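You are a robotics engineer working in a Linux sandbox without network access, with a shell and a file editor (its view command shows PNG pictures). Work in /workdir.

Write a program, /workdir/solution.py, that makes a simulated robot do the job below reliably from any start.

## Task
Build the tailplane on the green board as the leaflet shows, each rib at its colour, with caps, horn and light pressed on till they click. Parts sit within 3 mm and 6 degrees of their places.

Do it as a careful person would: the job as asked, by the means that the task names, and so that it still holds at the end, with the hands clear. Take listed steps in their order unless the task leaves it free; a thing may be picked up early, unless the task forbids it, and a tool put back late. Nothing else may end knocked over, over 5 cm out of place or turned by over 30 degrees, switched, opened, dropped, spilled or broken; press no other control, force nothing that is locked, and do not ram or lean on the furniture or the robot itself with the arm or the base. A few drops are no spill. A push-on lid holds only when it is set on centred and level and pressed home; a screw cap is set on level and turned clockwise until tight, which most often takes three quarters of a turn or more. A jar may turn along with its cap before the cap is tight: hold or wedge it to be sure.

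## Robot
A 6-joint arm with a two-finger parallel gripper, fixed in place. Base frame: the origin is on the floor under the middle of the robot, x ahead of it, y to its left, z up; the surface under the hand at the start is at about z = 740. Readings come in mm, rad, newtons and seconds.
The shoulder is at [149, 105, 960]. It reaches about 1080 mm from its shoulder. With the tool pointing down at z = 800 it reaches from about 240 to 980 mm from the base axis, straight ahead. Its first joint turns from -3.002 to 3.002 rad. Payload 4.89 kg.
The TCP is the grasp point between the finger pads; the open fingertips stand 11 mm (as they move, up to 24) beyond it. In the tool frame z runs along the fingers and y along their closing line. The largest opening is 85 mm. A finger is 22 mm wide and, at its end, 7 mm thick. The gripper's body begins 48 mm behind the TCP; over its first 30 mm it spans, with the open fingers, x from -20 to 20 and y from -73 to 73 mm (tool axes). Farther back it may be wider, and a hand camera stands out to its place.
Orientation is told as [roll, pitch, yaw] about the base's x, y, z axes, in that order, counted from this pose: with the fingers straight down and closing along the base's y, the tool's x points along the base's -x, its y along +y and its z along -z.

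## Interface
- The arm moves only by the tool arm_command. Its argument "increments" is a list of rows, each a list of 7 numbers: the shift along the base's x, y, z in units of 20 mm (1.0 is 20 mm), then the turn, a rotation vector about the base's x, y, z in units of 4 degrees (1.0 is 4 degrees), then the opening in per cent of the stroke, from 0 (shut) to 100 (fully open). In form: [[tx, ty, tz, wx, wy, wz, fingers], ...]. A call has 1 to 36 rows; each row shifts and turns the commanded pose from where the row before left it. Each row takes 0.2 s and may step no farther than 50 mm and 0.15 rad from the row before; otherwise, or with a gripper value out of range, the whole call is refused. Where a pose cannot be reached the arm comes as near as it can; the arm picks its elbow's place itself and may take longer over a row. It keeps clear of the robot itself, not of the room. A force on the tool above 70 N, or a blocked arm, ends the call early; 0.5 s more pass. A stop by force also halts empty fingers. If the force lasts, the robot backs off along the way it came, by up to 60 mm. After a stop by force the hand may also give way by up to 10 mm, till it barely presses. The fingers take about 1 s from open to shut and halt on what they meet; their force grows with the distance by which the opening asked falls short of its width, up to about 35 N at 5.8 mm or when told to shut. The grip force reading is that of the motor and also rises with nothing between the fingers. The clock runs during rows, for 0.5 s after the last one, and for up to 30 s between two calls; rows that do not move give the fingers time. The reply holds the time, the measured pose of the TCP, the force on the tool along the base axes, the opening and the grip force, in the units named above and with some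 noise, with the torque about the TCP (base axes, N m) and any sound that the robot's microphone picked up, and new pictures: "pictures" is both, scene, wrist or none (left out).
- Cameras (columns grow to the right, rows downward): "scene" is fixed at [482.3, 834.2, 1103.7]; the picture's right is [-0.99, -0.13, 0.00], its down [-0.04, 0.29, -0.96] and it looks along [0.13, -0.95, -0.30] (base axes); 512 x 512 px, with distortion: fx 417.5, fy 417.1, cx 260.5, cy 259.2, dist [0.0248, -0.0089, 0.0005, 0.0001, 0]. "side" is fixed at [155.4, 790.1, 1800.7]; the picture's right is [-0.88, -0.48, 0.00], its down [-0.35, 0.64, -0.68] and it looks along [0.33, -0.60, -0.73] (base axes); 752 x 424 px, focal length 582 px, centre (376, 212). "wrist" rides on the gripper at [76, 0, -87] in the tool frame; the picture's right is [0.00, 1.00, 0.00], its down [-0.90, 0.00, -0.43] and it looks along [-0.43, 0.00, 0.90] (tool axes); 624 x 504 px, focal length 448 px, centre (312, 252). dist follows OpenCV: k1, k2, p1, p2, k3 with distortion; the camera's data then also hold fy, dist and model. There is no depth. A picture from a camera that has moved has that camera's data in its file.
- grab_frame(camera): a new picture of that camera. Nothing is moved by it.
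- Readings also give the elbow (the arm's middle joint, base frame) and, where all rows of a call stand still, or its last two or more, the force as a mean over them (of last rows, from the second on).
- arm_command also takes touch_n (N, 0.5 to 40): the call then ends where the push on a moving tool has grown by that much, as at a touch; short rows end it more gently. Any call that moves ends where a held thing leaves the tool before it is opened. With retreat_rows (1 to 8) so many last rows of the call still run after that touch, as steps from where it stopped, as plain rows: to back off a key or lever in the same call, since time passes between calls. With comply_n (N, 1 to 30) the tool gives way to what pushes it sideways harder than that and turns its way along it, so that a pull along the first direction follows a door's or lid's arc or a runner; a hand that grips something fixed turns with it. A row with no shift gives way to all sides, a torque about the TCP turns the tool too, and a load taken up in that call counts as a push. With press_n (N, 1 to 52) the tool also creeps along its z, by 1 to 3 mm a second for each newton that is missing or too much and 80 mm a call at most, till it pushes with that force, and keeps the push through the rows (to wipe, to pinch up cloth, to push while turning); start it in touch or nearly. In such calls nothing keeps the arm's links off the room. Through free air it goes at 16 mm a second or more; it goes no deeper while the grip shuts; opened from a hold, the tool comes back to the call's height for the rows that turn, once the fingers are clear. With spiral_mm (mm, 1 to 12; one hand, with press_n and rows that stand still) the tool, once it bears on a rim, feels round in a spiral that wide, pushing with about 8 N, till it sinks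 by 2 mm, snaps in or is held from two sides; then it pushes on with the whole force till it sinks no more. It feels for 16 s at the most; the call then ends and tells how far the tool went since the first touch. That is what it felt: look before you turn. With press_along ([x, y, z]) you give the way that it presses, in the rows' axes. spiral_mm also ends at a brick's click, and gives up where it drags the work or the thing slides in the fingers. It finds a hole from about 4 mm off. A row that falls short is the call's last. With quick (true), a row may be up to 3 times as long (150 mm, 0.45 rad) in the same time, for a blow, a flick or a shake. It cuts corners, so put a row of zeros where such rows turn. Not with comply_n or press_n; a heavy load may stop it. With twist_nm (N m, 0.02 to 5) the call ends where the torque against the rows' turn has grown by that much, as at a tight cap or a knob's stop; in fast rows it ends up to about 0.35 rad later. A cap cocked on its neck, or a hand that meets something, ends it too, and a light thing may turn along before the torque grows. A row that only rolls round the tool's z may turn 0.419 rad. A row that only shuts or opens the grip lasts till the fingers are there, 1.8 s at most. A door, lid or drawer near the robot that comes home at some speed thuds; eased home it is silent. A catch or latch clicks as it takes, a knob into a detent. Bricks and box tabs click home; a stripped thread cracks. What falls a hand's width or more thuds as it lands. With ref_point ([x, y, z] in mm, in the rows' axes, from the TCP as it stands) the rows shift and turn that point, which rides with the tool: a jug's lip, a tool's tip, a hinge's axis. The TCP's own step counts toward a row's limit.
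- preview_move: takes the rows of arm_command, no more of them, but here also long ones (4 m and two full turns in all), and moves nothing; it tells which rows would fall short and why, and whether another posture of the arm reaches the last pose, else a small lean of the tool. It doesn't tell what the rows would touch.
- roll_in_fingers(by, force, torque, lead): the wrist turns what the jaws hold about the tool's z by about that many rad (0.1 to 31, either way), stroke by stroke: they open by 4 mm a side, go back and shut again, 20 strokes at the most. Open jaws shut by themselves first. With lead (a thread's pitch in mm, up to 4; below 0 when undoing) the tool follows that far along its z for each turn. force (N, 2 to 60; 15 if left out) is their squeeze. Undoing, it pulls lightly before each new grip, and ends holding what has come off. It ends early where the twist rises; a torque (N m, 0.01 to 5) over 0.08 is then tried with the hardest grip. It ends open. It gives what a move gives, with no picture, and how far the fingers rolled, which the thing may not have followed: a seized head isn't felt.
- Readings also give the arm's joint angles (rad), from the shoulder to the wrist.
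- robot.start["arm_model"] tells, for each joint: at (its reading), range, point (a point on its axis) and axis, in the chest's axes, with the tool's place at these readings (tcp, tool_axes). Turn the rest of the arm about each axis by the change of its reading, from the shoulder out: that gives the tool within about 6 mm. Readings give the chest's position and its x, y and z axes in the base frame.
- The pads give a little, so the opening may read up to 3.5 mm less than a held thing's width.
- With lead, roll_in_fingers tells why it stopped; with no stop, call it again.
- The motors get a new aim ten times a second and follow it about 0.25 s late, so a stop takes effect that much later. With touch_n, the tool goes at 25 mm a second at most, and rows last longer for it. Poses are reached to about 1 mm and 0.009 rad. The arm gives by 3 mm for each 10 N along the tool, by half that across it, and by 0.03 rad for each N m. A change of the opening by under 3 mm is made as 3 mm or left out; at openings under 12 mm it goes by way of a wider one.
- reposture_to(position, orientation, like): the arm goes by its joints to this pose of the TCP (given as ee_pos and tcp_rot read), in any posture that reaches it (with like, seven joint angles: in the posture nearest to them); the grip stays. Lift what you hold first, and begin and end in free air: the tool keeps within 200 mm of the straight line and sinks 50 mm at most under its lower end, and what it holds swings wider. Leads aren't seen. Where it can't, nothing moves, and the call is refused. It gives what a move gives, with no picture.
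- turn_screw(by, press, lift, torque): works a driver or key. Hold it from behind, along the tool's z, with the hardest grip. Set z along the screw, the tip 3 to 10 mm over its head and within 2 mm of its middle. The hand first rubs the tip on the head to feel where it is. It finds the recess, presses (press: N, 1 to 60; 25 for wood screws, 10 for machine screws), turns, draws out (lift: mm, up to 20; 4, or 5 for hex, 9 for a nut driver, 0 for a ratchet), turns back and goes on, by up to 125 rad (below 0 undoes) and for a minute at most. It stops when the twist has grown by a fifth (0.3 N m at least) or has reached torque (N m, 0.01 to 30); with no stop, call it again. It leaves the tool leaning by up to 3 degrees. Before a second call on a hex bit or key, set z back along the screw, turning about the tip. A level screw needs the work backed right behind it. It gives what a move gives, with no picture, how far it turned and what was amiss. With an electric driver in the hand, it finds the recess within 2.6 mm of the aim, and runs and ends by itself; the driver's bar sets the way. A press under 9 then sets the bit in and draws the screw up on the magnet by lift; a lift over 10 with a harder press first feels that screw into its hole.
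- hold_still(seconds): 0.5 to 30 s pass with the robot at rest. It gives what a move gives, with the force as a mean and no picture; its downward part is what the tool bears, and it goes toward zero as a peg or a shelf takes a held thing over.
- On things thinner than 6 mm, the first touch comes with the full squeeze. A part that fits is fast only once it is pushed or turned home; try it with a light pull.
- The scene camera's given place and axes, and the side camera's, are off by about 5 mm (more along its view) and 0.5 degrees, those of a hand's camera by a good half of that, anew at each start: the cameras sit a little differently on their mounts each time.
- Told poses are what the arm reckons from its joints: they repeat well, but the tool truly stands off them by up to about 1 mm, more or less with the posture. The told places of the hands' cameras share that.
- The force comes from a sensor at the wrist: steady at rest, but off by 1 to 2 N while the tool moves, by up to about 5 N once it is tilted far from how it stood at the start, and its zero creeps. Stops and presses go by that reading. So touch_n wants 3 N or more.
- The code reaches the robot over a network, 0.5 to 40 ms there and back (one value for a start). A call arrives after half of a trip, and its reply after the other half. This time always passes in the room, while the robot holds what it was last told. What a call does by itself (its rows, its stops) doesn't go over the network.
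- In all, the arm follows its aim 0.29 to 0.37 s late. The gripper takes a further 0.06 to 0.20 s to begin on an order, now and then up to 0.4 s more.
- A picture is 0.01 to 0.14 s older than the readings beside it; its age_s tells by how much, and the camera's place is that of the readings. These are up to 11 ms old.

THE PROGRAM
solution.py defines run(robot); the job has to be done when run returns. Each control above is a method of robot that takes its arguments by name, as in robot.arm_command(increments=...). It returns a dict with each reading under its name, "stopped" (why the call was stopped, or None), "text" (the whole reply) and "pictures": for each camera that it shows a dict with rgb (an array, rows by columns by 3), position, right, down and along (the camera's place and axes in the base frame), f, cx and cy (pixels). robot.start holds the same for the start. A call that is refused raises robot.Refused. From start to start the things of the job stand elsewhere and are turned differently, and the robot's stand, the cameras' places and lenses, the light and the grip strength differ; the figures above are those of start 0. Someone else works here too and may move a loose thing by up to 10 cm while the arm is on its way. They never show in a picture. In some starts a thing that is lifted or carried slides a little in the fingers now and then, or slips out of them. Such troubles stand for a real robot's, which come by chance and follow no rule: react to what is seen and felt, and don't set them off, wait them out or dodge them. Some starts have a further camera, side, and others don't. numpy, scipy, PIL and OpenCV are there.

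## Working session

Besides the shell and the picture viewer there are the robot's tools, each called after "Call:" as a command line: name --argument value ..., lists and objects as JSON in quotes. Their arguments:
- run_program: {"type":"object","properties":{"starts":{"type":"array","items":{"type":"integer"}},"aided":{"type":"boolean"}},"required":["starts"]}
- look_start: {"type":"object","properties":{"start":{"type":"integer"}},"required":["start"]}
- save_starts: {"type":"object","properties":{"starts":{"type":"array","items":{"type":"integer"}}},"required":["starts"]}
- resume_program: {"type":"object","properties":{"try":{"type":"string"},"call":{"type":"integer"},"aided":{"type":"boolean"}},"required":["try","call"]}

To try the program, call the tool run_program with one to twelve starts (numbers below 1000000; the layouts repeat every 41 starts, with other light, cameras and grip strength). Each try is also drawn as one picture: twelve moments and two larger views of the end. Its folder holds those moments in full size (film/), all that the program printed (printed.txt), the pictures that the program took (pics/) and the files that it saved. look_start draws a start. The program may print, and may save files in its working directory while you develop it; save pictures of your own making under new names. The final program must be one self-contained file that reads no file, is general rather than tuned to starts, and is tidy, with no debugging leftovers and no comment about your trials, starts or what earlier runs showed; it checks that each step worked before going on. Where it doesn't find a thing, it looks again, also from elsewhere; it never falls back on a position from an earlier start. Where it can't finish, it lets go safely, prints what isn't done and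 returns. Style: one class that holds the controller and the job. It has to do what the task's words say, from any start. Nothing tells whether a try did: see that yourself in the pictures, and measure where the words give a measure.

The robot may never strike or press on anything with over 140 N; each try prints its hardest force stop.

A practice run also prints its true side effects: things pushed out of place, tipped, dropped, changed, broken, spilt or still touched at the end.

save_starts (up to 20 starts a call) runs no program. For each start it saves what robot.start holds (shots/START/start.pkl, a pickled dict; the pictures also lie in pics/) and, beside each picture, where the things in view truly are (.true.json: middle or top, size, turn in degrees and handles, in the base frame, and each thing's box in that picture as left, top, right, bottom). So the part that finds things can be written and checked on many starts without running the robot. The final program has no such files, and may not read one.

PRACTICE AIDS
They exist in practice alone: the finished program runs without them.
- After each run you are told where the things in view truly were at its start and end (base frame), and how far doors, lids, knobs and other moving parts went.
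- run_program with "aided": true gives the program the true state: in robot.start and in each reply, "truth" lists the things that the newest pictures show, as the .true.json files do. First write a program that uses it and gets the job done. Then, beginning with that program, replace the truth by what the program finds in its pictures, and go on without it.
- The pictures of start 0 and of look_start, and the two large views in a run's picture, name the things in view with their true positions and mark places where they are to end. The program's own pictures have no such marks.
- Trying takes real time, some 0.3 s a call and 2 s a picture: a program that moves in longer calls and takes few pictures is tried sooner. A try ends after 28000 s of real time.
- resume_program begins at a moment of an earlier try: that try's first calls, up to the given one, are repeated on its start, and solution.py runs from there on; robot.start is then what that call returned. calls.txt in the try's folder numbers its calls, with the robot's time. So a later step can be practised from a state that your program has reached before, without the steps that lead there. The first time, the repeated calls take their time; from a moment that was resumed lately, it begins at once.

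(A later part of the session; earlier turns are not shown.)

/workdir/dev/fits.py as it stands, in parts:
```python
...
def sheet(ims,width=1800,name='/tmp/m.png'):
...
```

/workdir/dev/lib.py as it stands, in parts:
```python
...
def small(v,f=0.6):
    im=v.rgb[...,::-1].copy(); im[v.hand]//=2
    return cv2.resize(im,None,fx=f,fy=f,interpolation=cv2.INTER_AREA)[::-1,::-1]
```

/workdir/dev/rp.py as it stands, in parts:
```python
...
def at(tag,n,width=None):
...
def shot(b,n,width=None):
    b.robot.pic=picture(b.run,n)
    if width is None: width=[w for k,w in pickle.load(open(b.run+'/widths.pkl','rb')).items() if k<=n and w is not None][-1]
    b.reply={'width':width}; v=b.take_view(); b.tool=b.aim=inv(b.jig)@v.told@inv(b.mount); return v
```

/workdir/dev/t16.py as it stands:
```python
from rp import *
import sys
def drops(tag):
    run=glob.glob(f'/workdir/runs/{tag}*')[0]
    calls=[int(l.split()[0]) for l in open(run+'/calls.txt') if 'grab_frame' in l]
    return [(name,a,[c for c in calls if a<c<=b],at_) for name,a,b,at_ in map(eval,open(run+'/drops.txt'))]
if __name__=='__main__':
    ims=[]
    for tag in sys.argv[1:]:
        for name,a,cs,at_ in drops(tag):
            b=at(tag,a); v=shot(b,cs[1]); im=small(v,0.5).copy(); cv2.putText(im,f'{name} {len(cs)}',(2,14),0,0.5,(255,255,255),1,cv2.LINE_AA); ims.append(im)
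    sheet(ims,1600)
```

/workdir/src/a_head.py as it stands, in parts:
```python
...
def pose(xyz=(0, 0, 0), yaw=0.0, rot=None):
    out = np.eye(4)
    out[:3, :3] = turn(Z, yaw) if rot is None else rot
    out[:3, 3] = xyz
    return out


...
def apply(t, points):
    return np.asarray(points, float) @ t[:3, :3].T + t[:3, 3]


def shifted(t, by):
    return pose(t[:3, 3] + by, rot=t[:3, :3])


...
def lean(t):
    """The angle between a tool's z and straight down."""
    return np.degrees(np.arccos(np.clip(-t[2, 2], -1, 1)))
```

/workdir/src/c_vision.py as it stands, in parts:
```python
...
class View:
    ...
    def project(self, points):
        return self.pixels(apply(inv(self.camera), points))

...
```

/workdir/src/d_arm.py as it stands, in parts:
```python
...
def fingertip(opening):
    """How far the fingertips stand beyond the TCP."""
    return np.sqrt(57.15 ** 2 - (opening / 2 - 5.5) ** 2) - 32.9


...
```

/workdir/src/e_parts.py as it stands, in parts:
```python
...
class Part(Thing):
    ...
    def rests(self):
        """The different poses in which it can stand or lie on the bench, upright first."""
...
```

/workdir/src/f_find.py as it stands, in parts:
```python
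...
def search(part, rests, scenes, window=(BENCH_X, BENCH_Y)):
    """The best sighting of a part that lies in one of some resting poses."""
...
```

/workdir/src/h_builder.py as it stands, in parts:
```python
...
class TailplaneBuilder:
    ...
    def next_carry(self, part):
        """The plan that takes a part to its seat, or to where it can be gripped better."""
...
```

View /workdir/runs/016_start4/film.png

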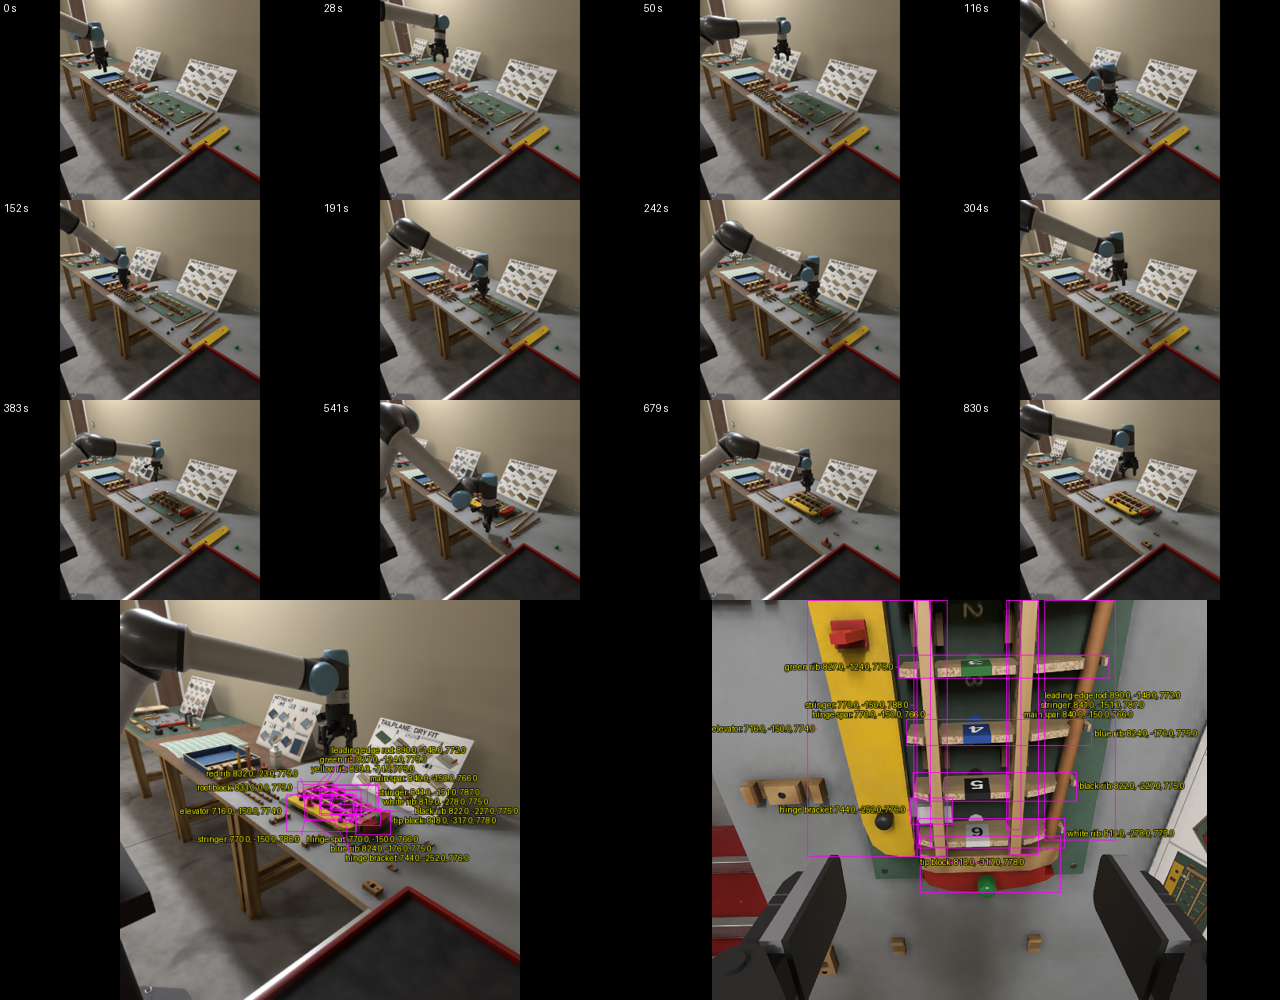

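```bash
cd /workdir/runs && awk '/== root cap/,0' 016_start4/log.txt | cut -c1-200 | tail -120; grep -c . 016_start4/log.txt; grep misfit 016_start4/log.txt | head -30
```

```text
== root cap (after #248, t=494)
   plan cost 1.8 w 16 open 30 tip [0. 0. 4.] lean 0 0  goal [-101.1  -85.3   29.1    0.2    0.3   -0. ] 0.4s
   #250 confirm sup 0.87 col 1.00 [-0.1 -0.2 -0.   0.  -0.  -0. ]
   #255 took w 15.9
   #257 gauge sup 0.77 col 1.00 [ 0.4 -0.1  0.1  0.   0.  -0. ] +- [0.3 0.2 0.4 0.5 0.3 0.7] w 15.9 0.2s
   offset root bracket sup 0.74 col 0.70 [-0.8  0.3  0.  -0.   0.   0. ]
      #260 {'touch_n': 9} tcp [-101.3  -83.9   57.8] F [ 1.  -0.7  2.5] T [ 5. 14.  1.] w 15.9  
   lower drop 0 short -0.1 off [ 0.3  0.5 -0.1 -0.  -0.3 -0.1]
      #261 {'press_n': 22} tcp [-100.9  -83.6   56.4] F [-0.5 -5.1 22.1] T [-8. 12.  0.] w 15.9  heard: snap
   #262 push [22] clicked True
== tip cap (after #264, t=526)
   plan cost 2.4 w 16 open 30 tip [0. 0. 4.] lean 0 0  goal [102. -85.  28.   0.   0.  30.] 0.3s
   #266 confirm sup 0.94 col 1.00 [-0.2 -0.5 -0.   0.  -0.  -0.1]
   #273 took w 15.1
   #275 gauge sup 0.71 col 1.00 [ 0.4 -0.1  0.1  0.   0.   0. ] +- [0.3 0.2 0.4 0.5 0.3 0.7] w 15.1 0.2s
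   offset tip bracket sup 0.81 col 0.92 [-0.2 -0.1  0.  -0.   0.   0.1]
      #278 {'touch_n': 9} tcp [102.4 -84.6  57.4] F [ 0.4 -1.3  6.5] T [ 2. 11.  1.] w 15.1  
   lower drop 0 short 1.0 off [0.4 0.3 1.  0.1 0.1 0.1]
      #279 {'press_n': 22} tcp [102.8 -84.7  55.6] F [-1.5 -4.9 20.9] T [-3. 14.  0.] w 15.1  heard: snap
   #280 push [22] clicked True
   #288 misfit root bracket     1.7 [0.4 0.1 1.4 1.2 0.6 0.8] 3 
   check 5s
== front stringer (after #288, t=568)
   plan cost 5.5 w 10 open 24 tip [-95.    0.    2.5] lean 0 0  goal [ 0. 35. 30.  0.  0.  0.] 0.7s
   #290 confirm sup 0.51 col 1.00 [ 0.6  0.4  0.  -0.   0.  -0.1]
   #295 took w 9.9
   #297 gauge sup 0.57 col 1.00 [ 0.2  0.  -0.  -0.  -0.  -0.4] +- [0.2 0.1 0.5 0.5 0.3 0.1] w 9.9 0.2s
   offset board sup 0.72 col 1.00 [ 0.7  0.9  0.1  0.   0.  -0. ]
      #302 {'touch_n': 9} tcp [-94.   36.5  56.8] F [ 0.3 -1.1  4.3] T [-2.  6. -2.] w 9.9  
   lower drop 0 short 0.1 off [-0.1  0.9  0.1  0.1 -0.1  0.1]
== rear stringer (after #304, t=605)
   plan cost 11.7 w 10 open 15 tip [100.   0.   4.] lean 10 10  goal [  0. -35.  30.   0.   0.   0.] 0.3s
   #306 confirm sup 0.67 col 1.00 [ 0.2  0.5 -0.   0.   0.  -0.2]
   #311 took w 9.9
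   #314 gauge sup 0.69 col 1.00 [ 0.2  0.1  0.   0.   0.  -0.3] +- [0.2 0.1 0.5 0.5 0.3 0.1] w 9.9 0.2s
   offset board sup 0.86 col 0.00 [ 0.1 -0.6 -0.  -0.   0.   0. ]
      #317 {'touch_n': 9} tcp [ 95.6 -35.5  59.3] F [ 1.1 -1.   3.5] T [-2. 20.  4.] w 9.9  
   lower drop 0 short 0.7 off [ 0.2  0.3  0.6 -0.  -0.1 -0.2]
   #325 misfit hinge spar       2.9 [-0.6 -0.   1.5 -0.7  0.5  0. ] 3 !!
   #325 misfit elevator         2.0 [ 0.4  0.7  1.8  0.8 -0.  -0.1] 3 
   #325 misfit front stringer   1.2 [0. 0. 0. 0. 0. 0.] 3 
   #325 misfit rear stringer    1.0 [0. 0. 0. 0. 0. 0.] 3 
   check 6s
== leading edge rod (after #325, t=648)
   plan cost 10.7 w 12 open 26 tip [-105.    0.    6.] lean 10 10  goal [ 0.  84.3 14.   0.   0.  -5.8] 0.8s
   #327 confirm sup 0.74 col 1.00 [-0.9  0.8  0.  -0.   0.  -0. ]
   #332 took w 11.6
   #334 gauge sup 0.89 col 1.00 [-0.1  0.1 -0.   0.   0.   0.2] +- [0.2 0.1 0.4 0.5 0.3 0.1] w 11.6 0.2s
   offset board sup 0.52 col 1.00 [-0.4  1.   0.   0.   0.  -0.1]
      #337 {'touch_n': 9} tcp [-109.3   96.6   43.6] F [ 1.7 -0.6  0.4] T [ 6. 19.  3.] w 11.6  
   lower drop 0 short -0.8 off [-0.4  0.4 -0.7  0.1 -0.   0.1]
   #345 misfit hinge spar       3.0 [ 0.2 -0.1  1.8 -0.5  0.4  0. ] 3 !!
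   #345 misfit leading edge rod 1.4 [0. 0. 0. 0. 0. 0.] 3 
   check 6s
== light (after #345, t=702)
   plan cost 7.1 w 18 open 32 tip [3.5 2.  7. ] lean 20 20  goal [178.    7.8  36.    0.    0.  -30. ] 0.4s
   #347 confirm sup 0.88 col 1.00 [ 0.3 -0.5 -0.   0.  -0.   0. ]
   #352 took w 17.7
   #354 gauge sup 0.91 col 1.00 [-0.   0.1  0.1 -0.  -0.   0. ] +- [0.3 0.2 0.4 0.5 0.3 0.7] w 17.7 0.2s
   offset tip block sup 0.36 col 1.00 [0. 0. 0. 0. 0. 0.]
      #357 {'touch_n': 9} tcp [172.8   7.6  71.8] F [ 1.7 -0.1 -1.4] T [ 0. 23.  5.] w 17.7 stopped in row 6: touch 
      #358 {} tcp [173.1   7.6  71.9] F [ 2.6 -0.1  0.9] T [ 0. 20.  4.] w 17.7  
      #359 {'touch_n': 9} tcp [173.6   7.8  71.5] F [2.3 0.2 0.2] T [-1. 19.  4.] w 17.7 stopped in row 3: touch 
      #360 {} tcp [173.5   7.8  71.5] F [ 1.9 -0.8  3.2] T [-2. 23.  5.] w 17.7  
      #361 {} tcp [173.5   7.8  71.4] F [ 1.3 -1.6  6.6] T [-9. 19.  2.] w 17.7  
      #362 {} tcp [173.5   7.8  71.4] F [ 0.8 -2.5 10.1] T [-9. 15.  3.] w 17.7  
      #363 {} tcp [173.5   7.9  71.1] F [ 0.9 -3.2 13.1] T [-11.  20.   2.] w 17.7  
      #364 {} tcp [173.5   7.8  71. ] F [ 1.1  0.5 12.9] T [-2. 18.  3.] w 17.7  
   lower drop 0 short 4.6 off [ 0.6  0.4  4.7  0.6 -0.6 -0. ]
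   #366 gauge sup 0.90 col 1.00 [-0.  -0.1 -0.1  0.  -0.  -0. ] +- [0.3 0.2 0.4 0.5 0.3 0.7] w 17.7 0.2s
   offset tip block sup 0.04 col 0.00 [0. 0. 0. 0. 0. 0.]
      #369 {'touch_n': 9} tcp [173.5   7.4  71.6] F [ 1.6 -0.1 -1. ] T [ 7. 18.  6.] w 17.7 stopped in row 6: touch 
      #370 {} tcp [173.5   7.3  71.6] F [ 1.5 -1.   2.5] T [ 2. 19.  5.] w 17.7  
      #371 {} tcp [173.6   7.4  71.6] F [ 1.2 -1.9  5.7] T [ 1. 18.  4.] w 17.7  
      #372 {} tcp [173.6   7.4  71.5] F [ 0.7 -2.7  9.5] T [-3. 17.  4.] w 17.7  
      #373 {} tcp [173.6   7.6  71.3] F [ 0.6 -3.1 10.6] T [-4. 15.  3.] w 17.7  
      #374 {} tcp [173.8   7.4  70.8] F [ 0.2 -0.4 13.7] T [ 0. 15.  3.] w 17.7  
   lower drop 0 short 4.5 off [ 0.9 -0.3  4.6  0.3 -0.5 -0.2]
      #375 {'press_n': 22} tcp [174.1   7.7  68.9] F [ 2.1 -1.5 21.1] T [-4.  1.  1.] w 17.7  
   #376 push [22] clicked False
      #383 {'touch_n': 5} tcp [178.    7.1  82.4] F [0.8 0.2 0.8] T [ 2. 12.  2.] w 0.0 stopped in row 7: touch 
      #384 {'press_n': 25} tcp [178.5   7.8  81.3] F [-1.7 -3.7 24.6] T [-9. 18.  1.] w 0.0  
      #385 {'press_n': 38} tcp [178.6   8.1  76.8] F [-3.  -5.6 38.4] T [-13.  19.   0.] w 0.0  heard: snap
   #386 push (25, 38, 51) clicked True
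   #387 tamp (25, 38, 51) clicked True
== horn (after #387, t=772)
   plan cost 0.5 w 6 open 20 tip [ 0.   0.  10.5] lean 0 0  goal [-51. -87.  28.   0.   0.  90.] 0.8s
   #389 confirm sup 0.78 col 1.00 [-0.4 -0.3 -0.  -0.  -0.   0.4]
   #394 took w 6.1
   #396 gauge sup 0.53 col 1.00 [-0.5  0.  -0.1 -0.  -0.   0. ] +- [0.3 0.2 0.5 0.5 0.3 0.6] w 6.1 0.1s
   offset elevator sup 0.60 col 1.00 [-0.4 -0.4  0.  -0.   0.  -0. ]
      #399 {'touch_n': 9} tcp [-50.6 -88.2  64.6] F [ 0.5 -1.   6.4] T [ 2. 11.  0.] w 6.1  
   lower drop 0 short 1.2 off [0.7 0.1 1.2 0.  0.1 0.1]
      #400 {'press_n': 22} tcp [-50.6 -87.5  64.3] F [ 0.1 -3.5 23.9] T [-5. 10.  0.] w 6.1  
   #401 push [22] clicked False
      #406 {'touch_n': 5} tcp [-51.3 -86.4  84.3] F [0.3 0.1 1.5] T [-1.  5.  1.] w 0.0 stopped in row 8: touch 
      #407 {'press_n': 25} tcp [-50.7 -85.7  82.7] F [ 0.2 -4.2 23.3] T [-9. 15. -1.] w 0.0  heard: snap
   #408 push (25, 38, 51) clicked True
   #409 tamp (25, 38, 51) clicked True
   #415 misfit root bracket     2.2 [ 0.5 -0.1  2.   0.6  0.3  0.4] 3 
   #415 misfit elevator         1.6 [0.  0.1 1.3 1.2 0.1 0.2] 3 
   check 6s
end #416 cpu 98
247
   #65 misfit main spar        0.3 [0. 0. 0. 0. 0. 0.] 3 
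   #65 misfit hinge spar       0.5 [0. 0. 0. 0. 0. 0.] 3 
   #157 misfit red rib          0.2 [0. 0. 0. 0. 0. 0.] 3 
   #157 misfit yellow rib       0.4 [0. 0. 0. 0. 0. 0.] 3 
   #157 misfit green rib        0.6 [0. 0. 0. 0. 0. 0.] 3 
   #157 misfit blue rib         0.8 [0. 0. 0. 0. 0. 0.] 3 
   #157 misfit black rib        1.1 [0. 0. 0. 0. 0. 0.] 3 
   #157 misfit white rib        0.9 [0. 0. 0. 0. 0. 0.] 3 
   #193 misfit root block       0.7 [0. 0. 0. 0. 0. 0.] 3 
   #193 misfit tip block        0.8 [0. 0. 0. 0. 0. 0.] 3 
   #228 misfit root bracket     0.3 [0. 0. 0. 0. 0. 0.] 3 
   #228 misfit tip bracket      0.5 [0. 0. 0. 0. 0. 0.] 3 
   #248 misfit root bracket     1.6 [ 0.9 -0.2  1.2  0.2  0.3 -0. ] 3 
   #248 misfit elevator         1.6 [0.9 0.9 1.1 2.  0.1 0.1] 3 
   #288 misfit root bracket     1.7 [0.4 0.1 1.4 1.2 0.6 0.8] 3 
   #325 misfit hinge spar       2.9 [-0.6 -0.   1.5 -0.7  0.5  0. ] 3 !!
   #325 misfit elevator         2.0 [ 0.4  0.7  1.8  0.8 -0.  -0.1] 3 
   #325 misfit front stringer   1.2 [0. 0. 0. 0. 0. 0.] 3 
   #325 misfit rear stringer    1.0 [0. 0. 0. 0. 0. 0.] 3 
   #345 misfit hinge spar       3.0 [ 0.2 -0.1  1.8 -0.5  0.4  0. ] 3 !!
   #345 misfit leading edge rod 1.4 [0. 0. 0. 0. 0. 0.] 3 
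   #415 misfit root bracket     2.2 [ 0.5 -0.1  2.   0.6  0.3  0.4] 3 
   #415 misfit elevator         1.6 [0.  0.1 1.3 1.2 0.1 0.2] 3 
```

```bash
cd /workdir/runs && awk '/== white rib/,0' 016_start2/log.txt | cut -c1-260 | head -60; echo; awk '/== root bracket/,0' 016_start0/log.txt | cut -c1-260 | head -40
```

```text
== white rib (after #138, t=278)
   plan cost 0.3 w 6 open 20 tip [ 8.  0. 19.] lean 0 0  goal [127.5   0.    6.    0.    0.   90. ] 0.6s
   #140 confirm sup 0.69 col 1.00 [-0.1  0.4  0.   0.  -0.   0. ]
   #145 took w 6.1
      #146 {} tcp [-246.2 -118.8  122.7] F [-1.1 -0.5 -0.7] T [  8. -18.   0.] w 0.0 stopped in row 4: the held thing left the tool; the commanded pose is now the measured one 
   !! #146 follow: the white rib slipped out of the fingers
   !! #146 put: the white rib slipped out of the fingers
   find_again white rib [-280.1 -141.2   60.1]
   #155 locate white rib         sup 0.74 col 1.00 [-279.5 -154.6   -7.8    0.     0.    90.1] 1s
== white rib (after #155, t=314)
   plan cost 0.3 w 6 open 20 tip [ 8.  0. 19.] lean 0 0  goal [127.5   0.    6.    0.    0.   90. ] 0.2s
   #157 confirm sup 0.64 col 1.00 [-0.4  0.2  0.   0.  -0.  -0. ]
   #163 took w 6.1
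      #164 {} tcp [-170.9  -70.   124.1] F [-0.5 -0.2  0.2] T [  1. -10.  -1.] w 0.0 stopped in row 7: the held thing left the tool; the commanded pose is now the measured one 
   !! #164 follow: the white rib slipped out of the fingers
   !! #164 put: the white rib slipped out of the fingers
   find_again white rib [-231.4 -101.8   97.2]
   #173 locate white rib         sup 0.31 col 1.00 [-269.9 -131.4   26.  -115.1  -91.3   46. ] 10s
   #191 locate white rib         sup 0.26 col 0.96 [-255.8 -134.7   -9.   -71.3  -66.    66. ] 12s
   !! #191 find_again: the white rib is nowhere to be seen
   find_again white rib [-231.4 -101.8   97.2]
   #200 locate white rib         sup 0.79 col 1.00 [-261.4 -134.7    6.   -72.6  -66.2   64.8] 8s
== white rib (after #200, t=428)
   !! #200 next_carry: there is no way to grip the white rib
   !! #200 take: there is no way to grip the white rib
== white rib (after #201, t=446)
   !! #201 next_carry: there is no way to grip the white rib
   !! #201 take: there is no way to grip the white rib
   #208 misfit red rib          0.8 [0. 0. 0. 0. 0. 0.] 3 
   #208 misfit yellow rib       0.3 [0. 0. 0. 0. 0. 0.] 3 
   #208 misfit green rib        0.7 [0. 0. 0. 0. 0. 0.] 3 
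   #208 misfit blue rib         0.8 [0. 0. 0. 0. 0. 0.] 3 
   #208 misfit black rib        1.2 [0. 0. 0. 0. 0. 0.] 3 
   check 2s
== white rib (after #208, t=469)
   !! #208 next_carry: there is no way to grip the white rib
   !! #208 take: there is no way to grip the white rib
== white rib (after #209, t=482)
   !! #209 next_carry: there is no way to grip the white rib
   !! #209 take: there is no way to grip the white rib
== white rib (after #210, t=494)
   !! #210 next_carry: there is no way to grip the white rib
   !! #210 take: there is no way to grip the white rib
== white rib (after #211, t=505)
   !! #211 next_carry: there is no way to grip the white rib
   !! #211 take: there is no way to grip the white rib
== white rib (after #212, t=517)
   !! #212 next_carry: there is no way to grip the white rib
   !! #212 take: there is no way to grip the white rib
   #219 misfit red rib          0.7 [0. 0. 0. 0. 0. 0.] 3 
   #219 misfit yellow rib       0.4 [0. 0. 0. 0. 0. 0.] 3 
   #219 misfit green rib        0.6 [0. 0. 0. 0. 0. 0.] 3 
   #219 misfit blue rib         0.8 [0. 0. 0. 0. 0. 0.] 3 
   #219 misfit black rib        0.9 [0. 0. 0. 0. 0. 0.] 3 
   check 3s
== white rib (after #219, t=544)
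   !! #219 next_carry: there is no way to grip the white rib
   !! #219 take: there is no way to grip the white rib
== white rib (after #220, t=558)
   !! #220 next_carry: there is no way to grip the white rib

== root bracket (after #202, t=385)
   plan cost 2.5 w 32 open 46 tip [-5.   0.   9.5] lean 0 0  goal [-102.  -35.   10.    0.    0.   90.] 0.6s
   #204 confirm sup 0.90 col 1.00 [-0.2  0.6  0.  -0.  -0.  -0.1]
   #211 took w 32.0
      #212 {} tcp [-102.6  -40.2  114.4] F [-0.6  0.  -0.6] T [-0. -9. -1.] w 0.0 stopped in row 11: the held thing left the tool; the commanded pose is now the measured one 
   !! #212 follow: the root bracket slipped out of the fingers
   !! #212 put: the root bracket slipped out of the fingers
   find_again root bracket [-154.9  -38.1   94. ]
   #221 locate root bracket      sup 0.35 col 0.74 [-102.2  -53.6   10.9   67.6   11.1 -133.9] 8s
   #239 locate root bracket      sup 0.21 col 0.65 [ -82.   -46.3   -1.   120.7   13.2 -120.7] 22s
   !! #239 find_again: the root bracket is nowhere to be seen
   find_again root bracket [-154.9  -38.1   94. ]
   #248 locate root bracket      sup 0.35 col 0.75 [-102.   -53.4   11.2   69.4   12.  -133. ] 9s
   #266 locate root bracket      sup 0.25 col 0.35 [-404.5 -248.6  -12.    -0.     0.     1.2] 21s
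   !! #266 find_again: the root bracket is nowhere to be seen
   find_again root bracket [-154.9  -38.1   94. ]
   #275 locate root bracket      sup 0.32 col 0.50 [-102.3  -44.3   -3.    -6.9  124.  -124. ] 9s
   #293 locate root bracket      sup 0.25 col 0.35 [-404.6 -248.5  -12.    -0.     0.     1.2] 21s
   !! #293 find_again: the root bracket is nowhere to be seen
   find_again root bracket [-154.9  -38.1   94. ]
   #302 locate root bracket      sup 0.28 col 0.51 [-102.7  -44.3   -3.    -8.6  123.1 -123.1] 10s
   #320 locate root bracket      sup 0.25 col 0.35 [-408.  -248.4  -12.    -0.    -0.     1.2] 22s
   !! #320 find_again: the root bracket is nowhere to be seen
== tip bracket (after #321, t=719)
   plan cost 2.5 w 32 open 46 tip [-5.   0.   9.5] lean 0 0  goal [102. -35.  10.   0.   0.  90.] 0.7s
   #323 confirm sup 0.86 col 1.00 [ 0.1  0.4  0.  -0.   0.   0.1]
   #328 took w 32.0
   #330 gauge sup 0.63 col 0.92 [ 0.5  0.5  0.1 -0.1 -0.  -0.4] +- [0.2 0.2 0.3 0.3 0.3 0.2] w 32.0 0.2s
   offset board sup 0.78 col 0.45 [ 0.  -0.3 -0.1  0.   0.   0. ]
      #333 {'touch_n': 9} tcp [102.4 -40.6  44.2] F [-0.7 -1.   5.8] T [-2.  3.  1.] w 32.0  
   lower drop 0 short 0.9 off [ 0.1  0.3  0.9  0.2 -0.1  0. ]
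   #341 misfit tip bracket      0.8 [0. 0. 0. 0. 0. 0.] 3 
   check 4s
   find_again root bracket [-154.9  -38.1   94. ]
   #349 locate root bracket      sup 0.32 col 0.56 [-66.2 -32.3   7.6 170.7  46.5 -14.4] 9s
   #367 locate root bracket      sup 0.25 col 0.37 [-404.7 -248.5  -12.    -0.     0.     1.2] 20s
   !! #367 find_again: the root bracket is nowhere to be seen
   find_again root bracket [-154.9  -38.1   94. ]
   #376 locate root bracket      sup 0.37 col 0.32 [-102.2  -44.5   -3.    -6.8  124.  -124. ] 8s
   #394 locate root bracket      sup 0.25 col 0.33 [-407.8 -248.4  -12.    -0.    -0.     1.2] 20s
```

```bash
cd /workdir/dev && cat > t18.py <<'E'
from rp import *
import sys
def grabs(tag,a,b):
    run=glob.glob(f'/workdir/runs/{tag}*')[0]
    return [c for c in (int(l.split()[0]) for l in open(run+'/calls.txt') if 'grab_frame' in l) if a<c<=b]
def crop(v,p,r=110,z=1.8):
    c=np.clip(v.project(np.array([p],float))[0].astype(int),r,np.array(v.size[::-1])-r)
    im=np.clip(255*(v.rgb[...,::-1]/255.)**0.77,0,255).astype(np.uint8)[c[1]-r:c[1]+r,c[0]-r:c[0]+r]
    return cv2.resize(im,None,fx=z,fy=z,interpolation=cv2.INTER_CUBIC)[::-1,::-1]
if __name__=='__main__':
    ims=[]
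    for tag,a,e,p in (('016_start2',191,200,(-265,-120,10)),('016_start0',212,221,(-100,-70,20))):
        b=at(tag,a+1); ims+=[crop(shot(b,c),p) for c in grabs(tag,a,e)]
    sheet(ims,1600)
E
python t18.py
```

```text
(no output)
```

View /tmp/m.png

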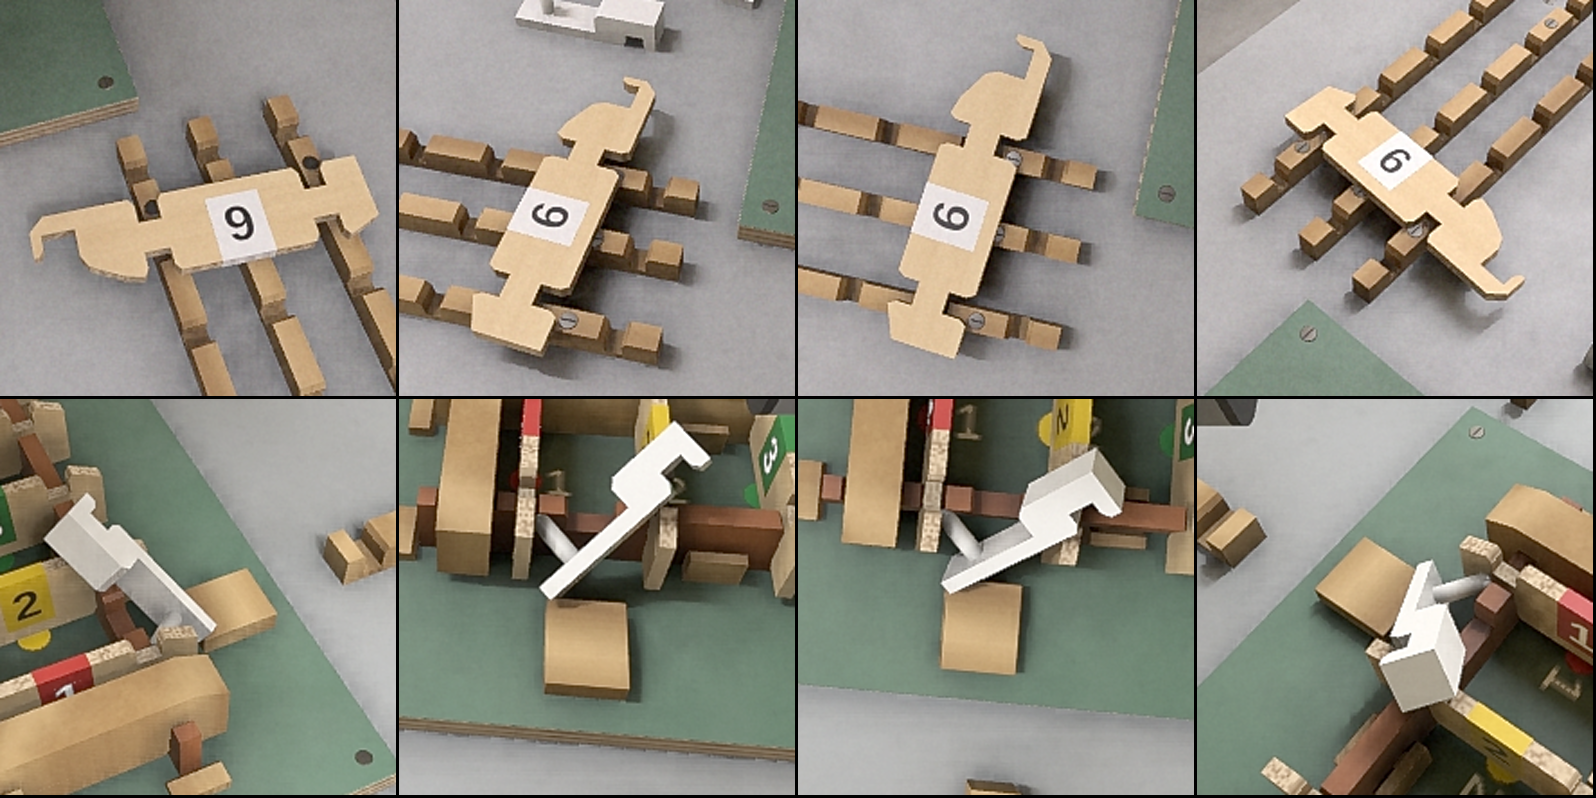

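```bash
cd /workdir/dev && cat > t19.py <<'E'
from rp import *
import sys,re
def desc(b,p,pl):
    tip=apply(pl.hold,Z*fingertip(pl.grip.width))
    return '[%.0f ax%d w%.0f/%.0f tip%s lean %.0f>%.0f%s -> %s]'%(pl.cost,pl.grip.axis,pl.grip.width,pl.opening,tip.round().astype(int).tolist(),lean(p.pose@pl.grasp),lean(pl.goal@pl.hold),' skew' if not np.allclose(pl.hold,pl.grasp) else '','SEAT' if pl.seating else 'up%s at%s'%(pl.goal[2,:3].round().astype(int).tolist(),apply(pl.goal,p.shape.middle)[:2].round().astype(int).tolist()))
def chain(b,p):
    out=[]; t0=time.time(); keep=p.pose
    for k in range(6):
        try: pl=b.next_carry(p)
        except Trouble as e: out.append('NO WAY'); break
        out.append(desc(b,p,pl))
        if pl.seating: break
        p.pose=pl.goal
    p.pose=keep
    return '\n        '.join(out)+' %.0fs'%(time.time()-t0)
if __name__=='__main__':
    b=at('016_start4',60)
    b=at('016_start4',38); start=[p.pose for p in b.parts]
    for p in b.parts:
        if re.search(sys.argv[1],p.name):
            for r in p.rests[1:]:
                q=pose(yaw=30)@r; p.pose=shifted(q,(np.array([230,-195,0]) if p.step>2 else np.array([0,90,12]))-apply(q,p.shape.middle)*(1,1,0))
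                if p.step==2: p.pose=shifted(r,np.array([0,90,12])-apply(r,p.shape.middle)*(1,1,0))
                elif p.step<7: p.pose=shifted(q,np.array([0,-190,0])-apply(q,p.shape.middle)*(1,1,0))
                print(p.name,'up',r[2,:3].round(1),'\n       ',chain(b,p),flush=True)
        p.pose=p.seat; p.placed=True
E
ls ../runs/016_start4/state0* | head -4; (timeout 560 python t19.py 'main|yellow rib|block' > /tmp/o1.txt 2>&1 &); timeout 560 python t19.py 'root bracket|elev|root cap|front|light|horn'; sleep 20; cat /tmp/o1.txt
```

```text
../runs/016_start4/state029.pkl
../runs/016_start4/state045.pkl
../runs/016_start4/state065.pkl
../runs/016_start4/state080.pkl
root bracket up [0. 1. 0.] 
        [35 ax0 w32/36 tip[-5, 2, 12] lean 60>30 -> SEAT] 2s
root bracket up [ 0. -1.  0.] 
        [26 ax0 w32/46 tip[-5, 2, 17] lean 30>60 -> up[0, 0, 1] at[10, -202]]
        [2 ax0 w32/46 tip[-5, 0, 10] lean 0>0 -> SEAT] 3s
root bracket up [-0.2 -0.  -1. ] 
        [11 ax1 w18/32 tip[-4, 0, 12] lean 30>50 -> up[-1, 0, 0] at[-2, -202]]
        [15 ax1 w18/32 tip[-1, 0, 10] lean 50>40 -> up[0, 0, 1] at[-2, -178]]
        [2 ax0 w32/46 tip[-5, 0, 10] lean 0>0 -> SEAT] 14s
root bracket up [-1.  0.  0.] 
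        [15 ax1 w18/32 tip[-1, 0, 10] lean 50>40 -> up[0, 0, 1] at[-2, -178]]
        [2 ax0 w32/46 tip[-5, 0, 10] lean 0>0 -> SEAT] 3s
elevator up [-0.  1.  0.] 
        NO WAY 1s
elevator up [ 0. -1.  0.] 
        NO WAY 1s
elevator up [ 0.  0. -1.] 
        NO WAY 1s
root cap up [-0.3  1.   0. ] 
        NO WAY 26s
root cap up [-0.2 -0.1 -1. ] 
        NO WAY 61s
light up [-0.3  1.  -0. ] 
        [25 ax1 w18/50 tip[0, -2, 13] lean 16>70 skew -> SEAT] 8s
light up [-0.1 -0.1 -1. ] 
        NO WAY 29s
horn up [ 0.   1.  -0.2] 
        [23 ax0 w24/38 tip[0, 4, 1] lean 62>40 -> up[0, 0, 1] at[214, -226]]
        [0 ax1 w6/20 tip[0, 0, 10] lean 0>0 -> SEAT] 3s
horn up [ 0.  0. -1.] 
        [14 ax0 w24/38 tip[0, -2, 7] lean 40>38 -> up[0, -1, 0] at[214, -226]]
        [23 ax0 w24/38 tip[0, -2, 2] lean 52>50 -> up[0, 0, 1] at[214, -226]]
        [0 ax1 w6/20 tip[0, 0, 10] lean 0>0 -> SEAT] 6s
horn up [-1.   0.  -0.2] 
        [20 ax1 w6/20 tip[-2, 0, 18] lean 44>60 -> SEAT] 1s
main spar up [0. 1. 0.] 
        [30 ax0 w9/18 tip[-166, 6, 17] lean 50>40 -> SEAT] 2s
main spar up [ 0. -1.  0.] 
        NO WAY 2s
main spar up [ 0.  0. -1.] 
        NO WAY 1s
yellow rib up [-0.  1.  0.] 
        NO WAY 3s
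yellow rib up [-0. -1.  0.] 
        NO WAY 4s
yellow rib up [-0. -0. -1.] 
        NO WAY 1s
root block up [0. 1. 0.] 
        [17 ax2 w34/48 tip[11, 0, 17] lean 30>60 -> up[1, 0, 0] at[-2, -214]]
        [22 ax1 w20/34 tip[30, 0, 23] lean 70>20 -> SEAT] 9s
root block up [ 0. -1.  0.] 
        [17 ax2 w34/48 tip[11, 1, 17] lean 30>60 -> up[1, 0, 0] at[-2, -190]]
        [22 ax1 w20/34 tip[30, 0, 23] lean 70>20 -> SEAT] 9s
root block up [ 0.  0. -1.] 
        [12 ax1 w20/34 tip[10, 0, 24] lean 40>50 -> up[1, 0, 0] at[-2, -190]]
        [22 ax1 w20/34 tip[30, 0, 23] lean 70>20 -> SEAT] 8s
root block up [1. 0. 0.] 
        [22 ax1 w20/34 tip[30, 0, 23] lean 70>20 -> SEAT] 2s
tip block up [-0.  1.  0.] 
        [16 ax2 w34/48 tip[11, -6, 17] lean 42>50 -> up[1, 0, 0] at[-2, -190]]
        [12 ax1 w51/65 tip[-4, -15, 10] lean 50>40 -> up[0, 0, 1] at[-338, -10]]
        [12 ax1 w51/65 tip[4, -15, 22] lean 0>0 -> SEAT] 17s
tip block up [ 0. -1.  0.] 
        [23 ax2 w34/48 tip[21, 0, 17] lean 40>50 -> up[1, 0, 0] at[-2, -190]]
        [12 ax1 w51/65 tip[-4, -15, 10] lean 50>40 -> up[0, 0, 1] at[-338, -10]]
        [12 ax1 w51/65 tip[4, -15, 22] lean 0>0 -> SEAT] 14s
tip block up [ 0.  -0.2 -1. ] 
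        [13 ax1 w51/65 tip[-4, -15, 14] lean 41>50 -> up[1, 0, 0] at[-2, -190]]
        [12 ax1 w51/65 tip[-4, -15, 10] lean 50>40 -> up[0, 0, 1] at[-338, -10]]
        [12 ax1 w51/65 tip[4, -15, 22] lean 0>0 -> SEAT] 17s
tip block up [1. 0. 0.] 
        [12 ax1 w51/65 tip[-4, -15, 10] lean 50>40 -> up[0, 0, 1] at[-338, -10]]
        [12 ax1 w51/65 tip[4, -15, 22] lean 0>0 -> SEAT] 6s
```

```bash
cd /workdir/dev && cat > /tmp/v.py <<'E'
import sys; sys.path.insert(0,'/workdir/dev')
from t16 import *
ims=[]
for tag,nm in (('015_start4','root cap'),('015_start4','tip cap'),('015_start10','tip cap'),('015_start9','root cap'),('015_start10','black rib')):
    for name,a,cs,at_ in drops(tag):
        if name==nm:
            b=at(tag,a); ims+=[small(shot(b,c),0.62) for c in cs[:4]]; ims+=[np.zeros_like(ims[-1])]*(4-len(cs))
sheet(ims,1600)
E
python /tmp/v.py
```

```text
(no output)
```

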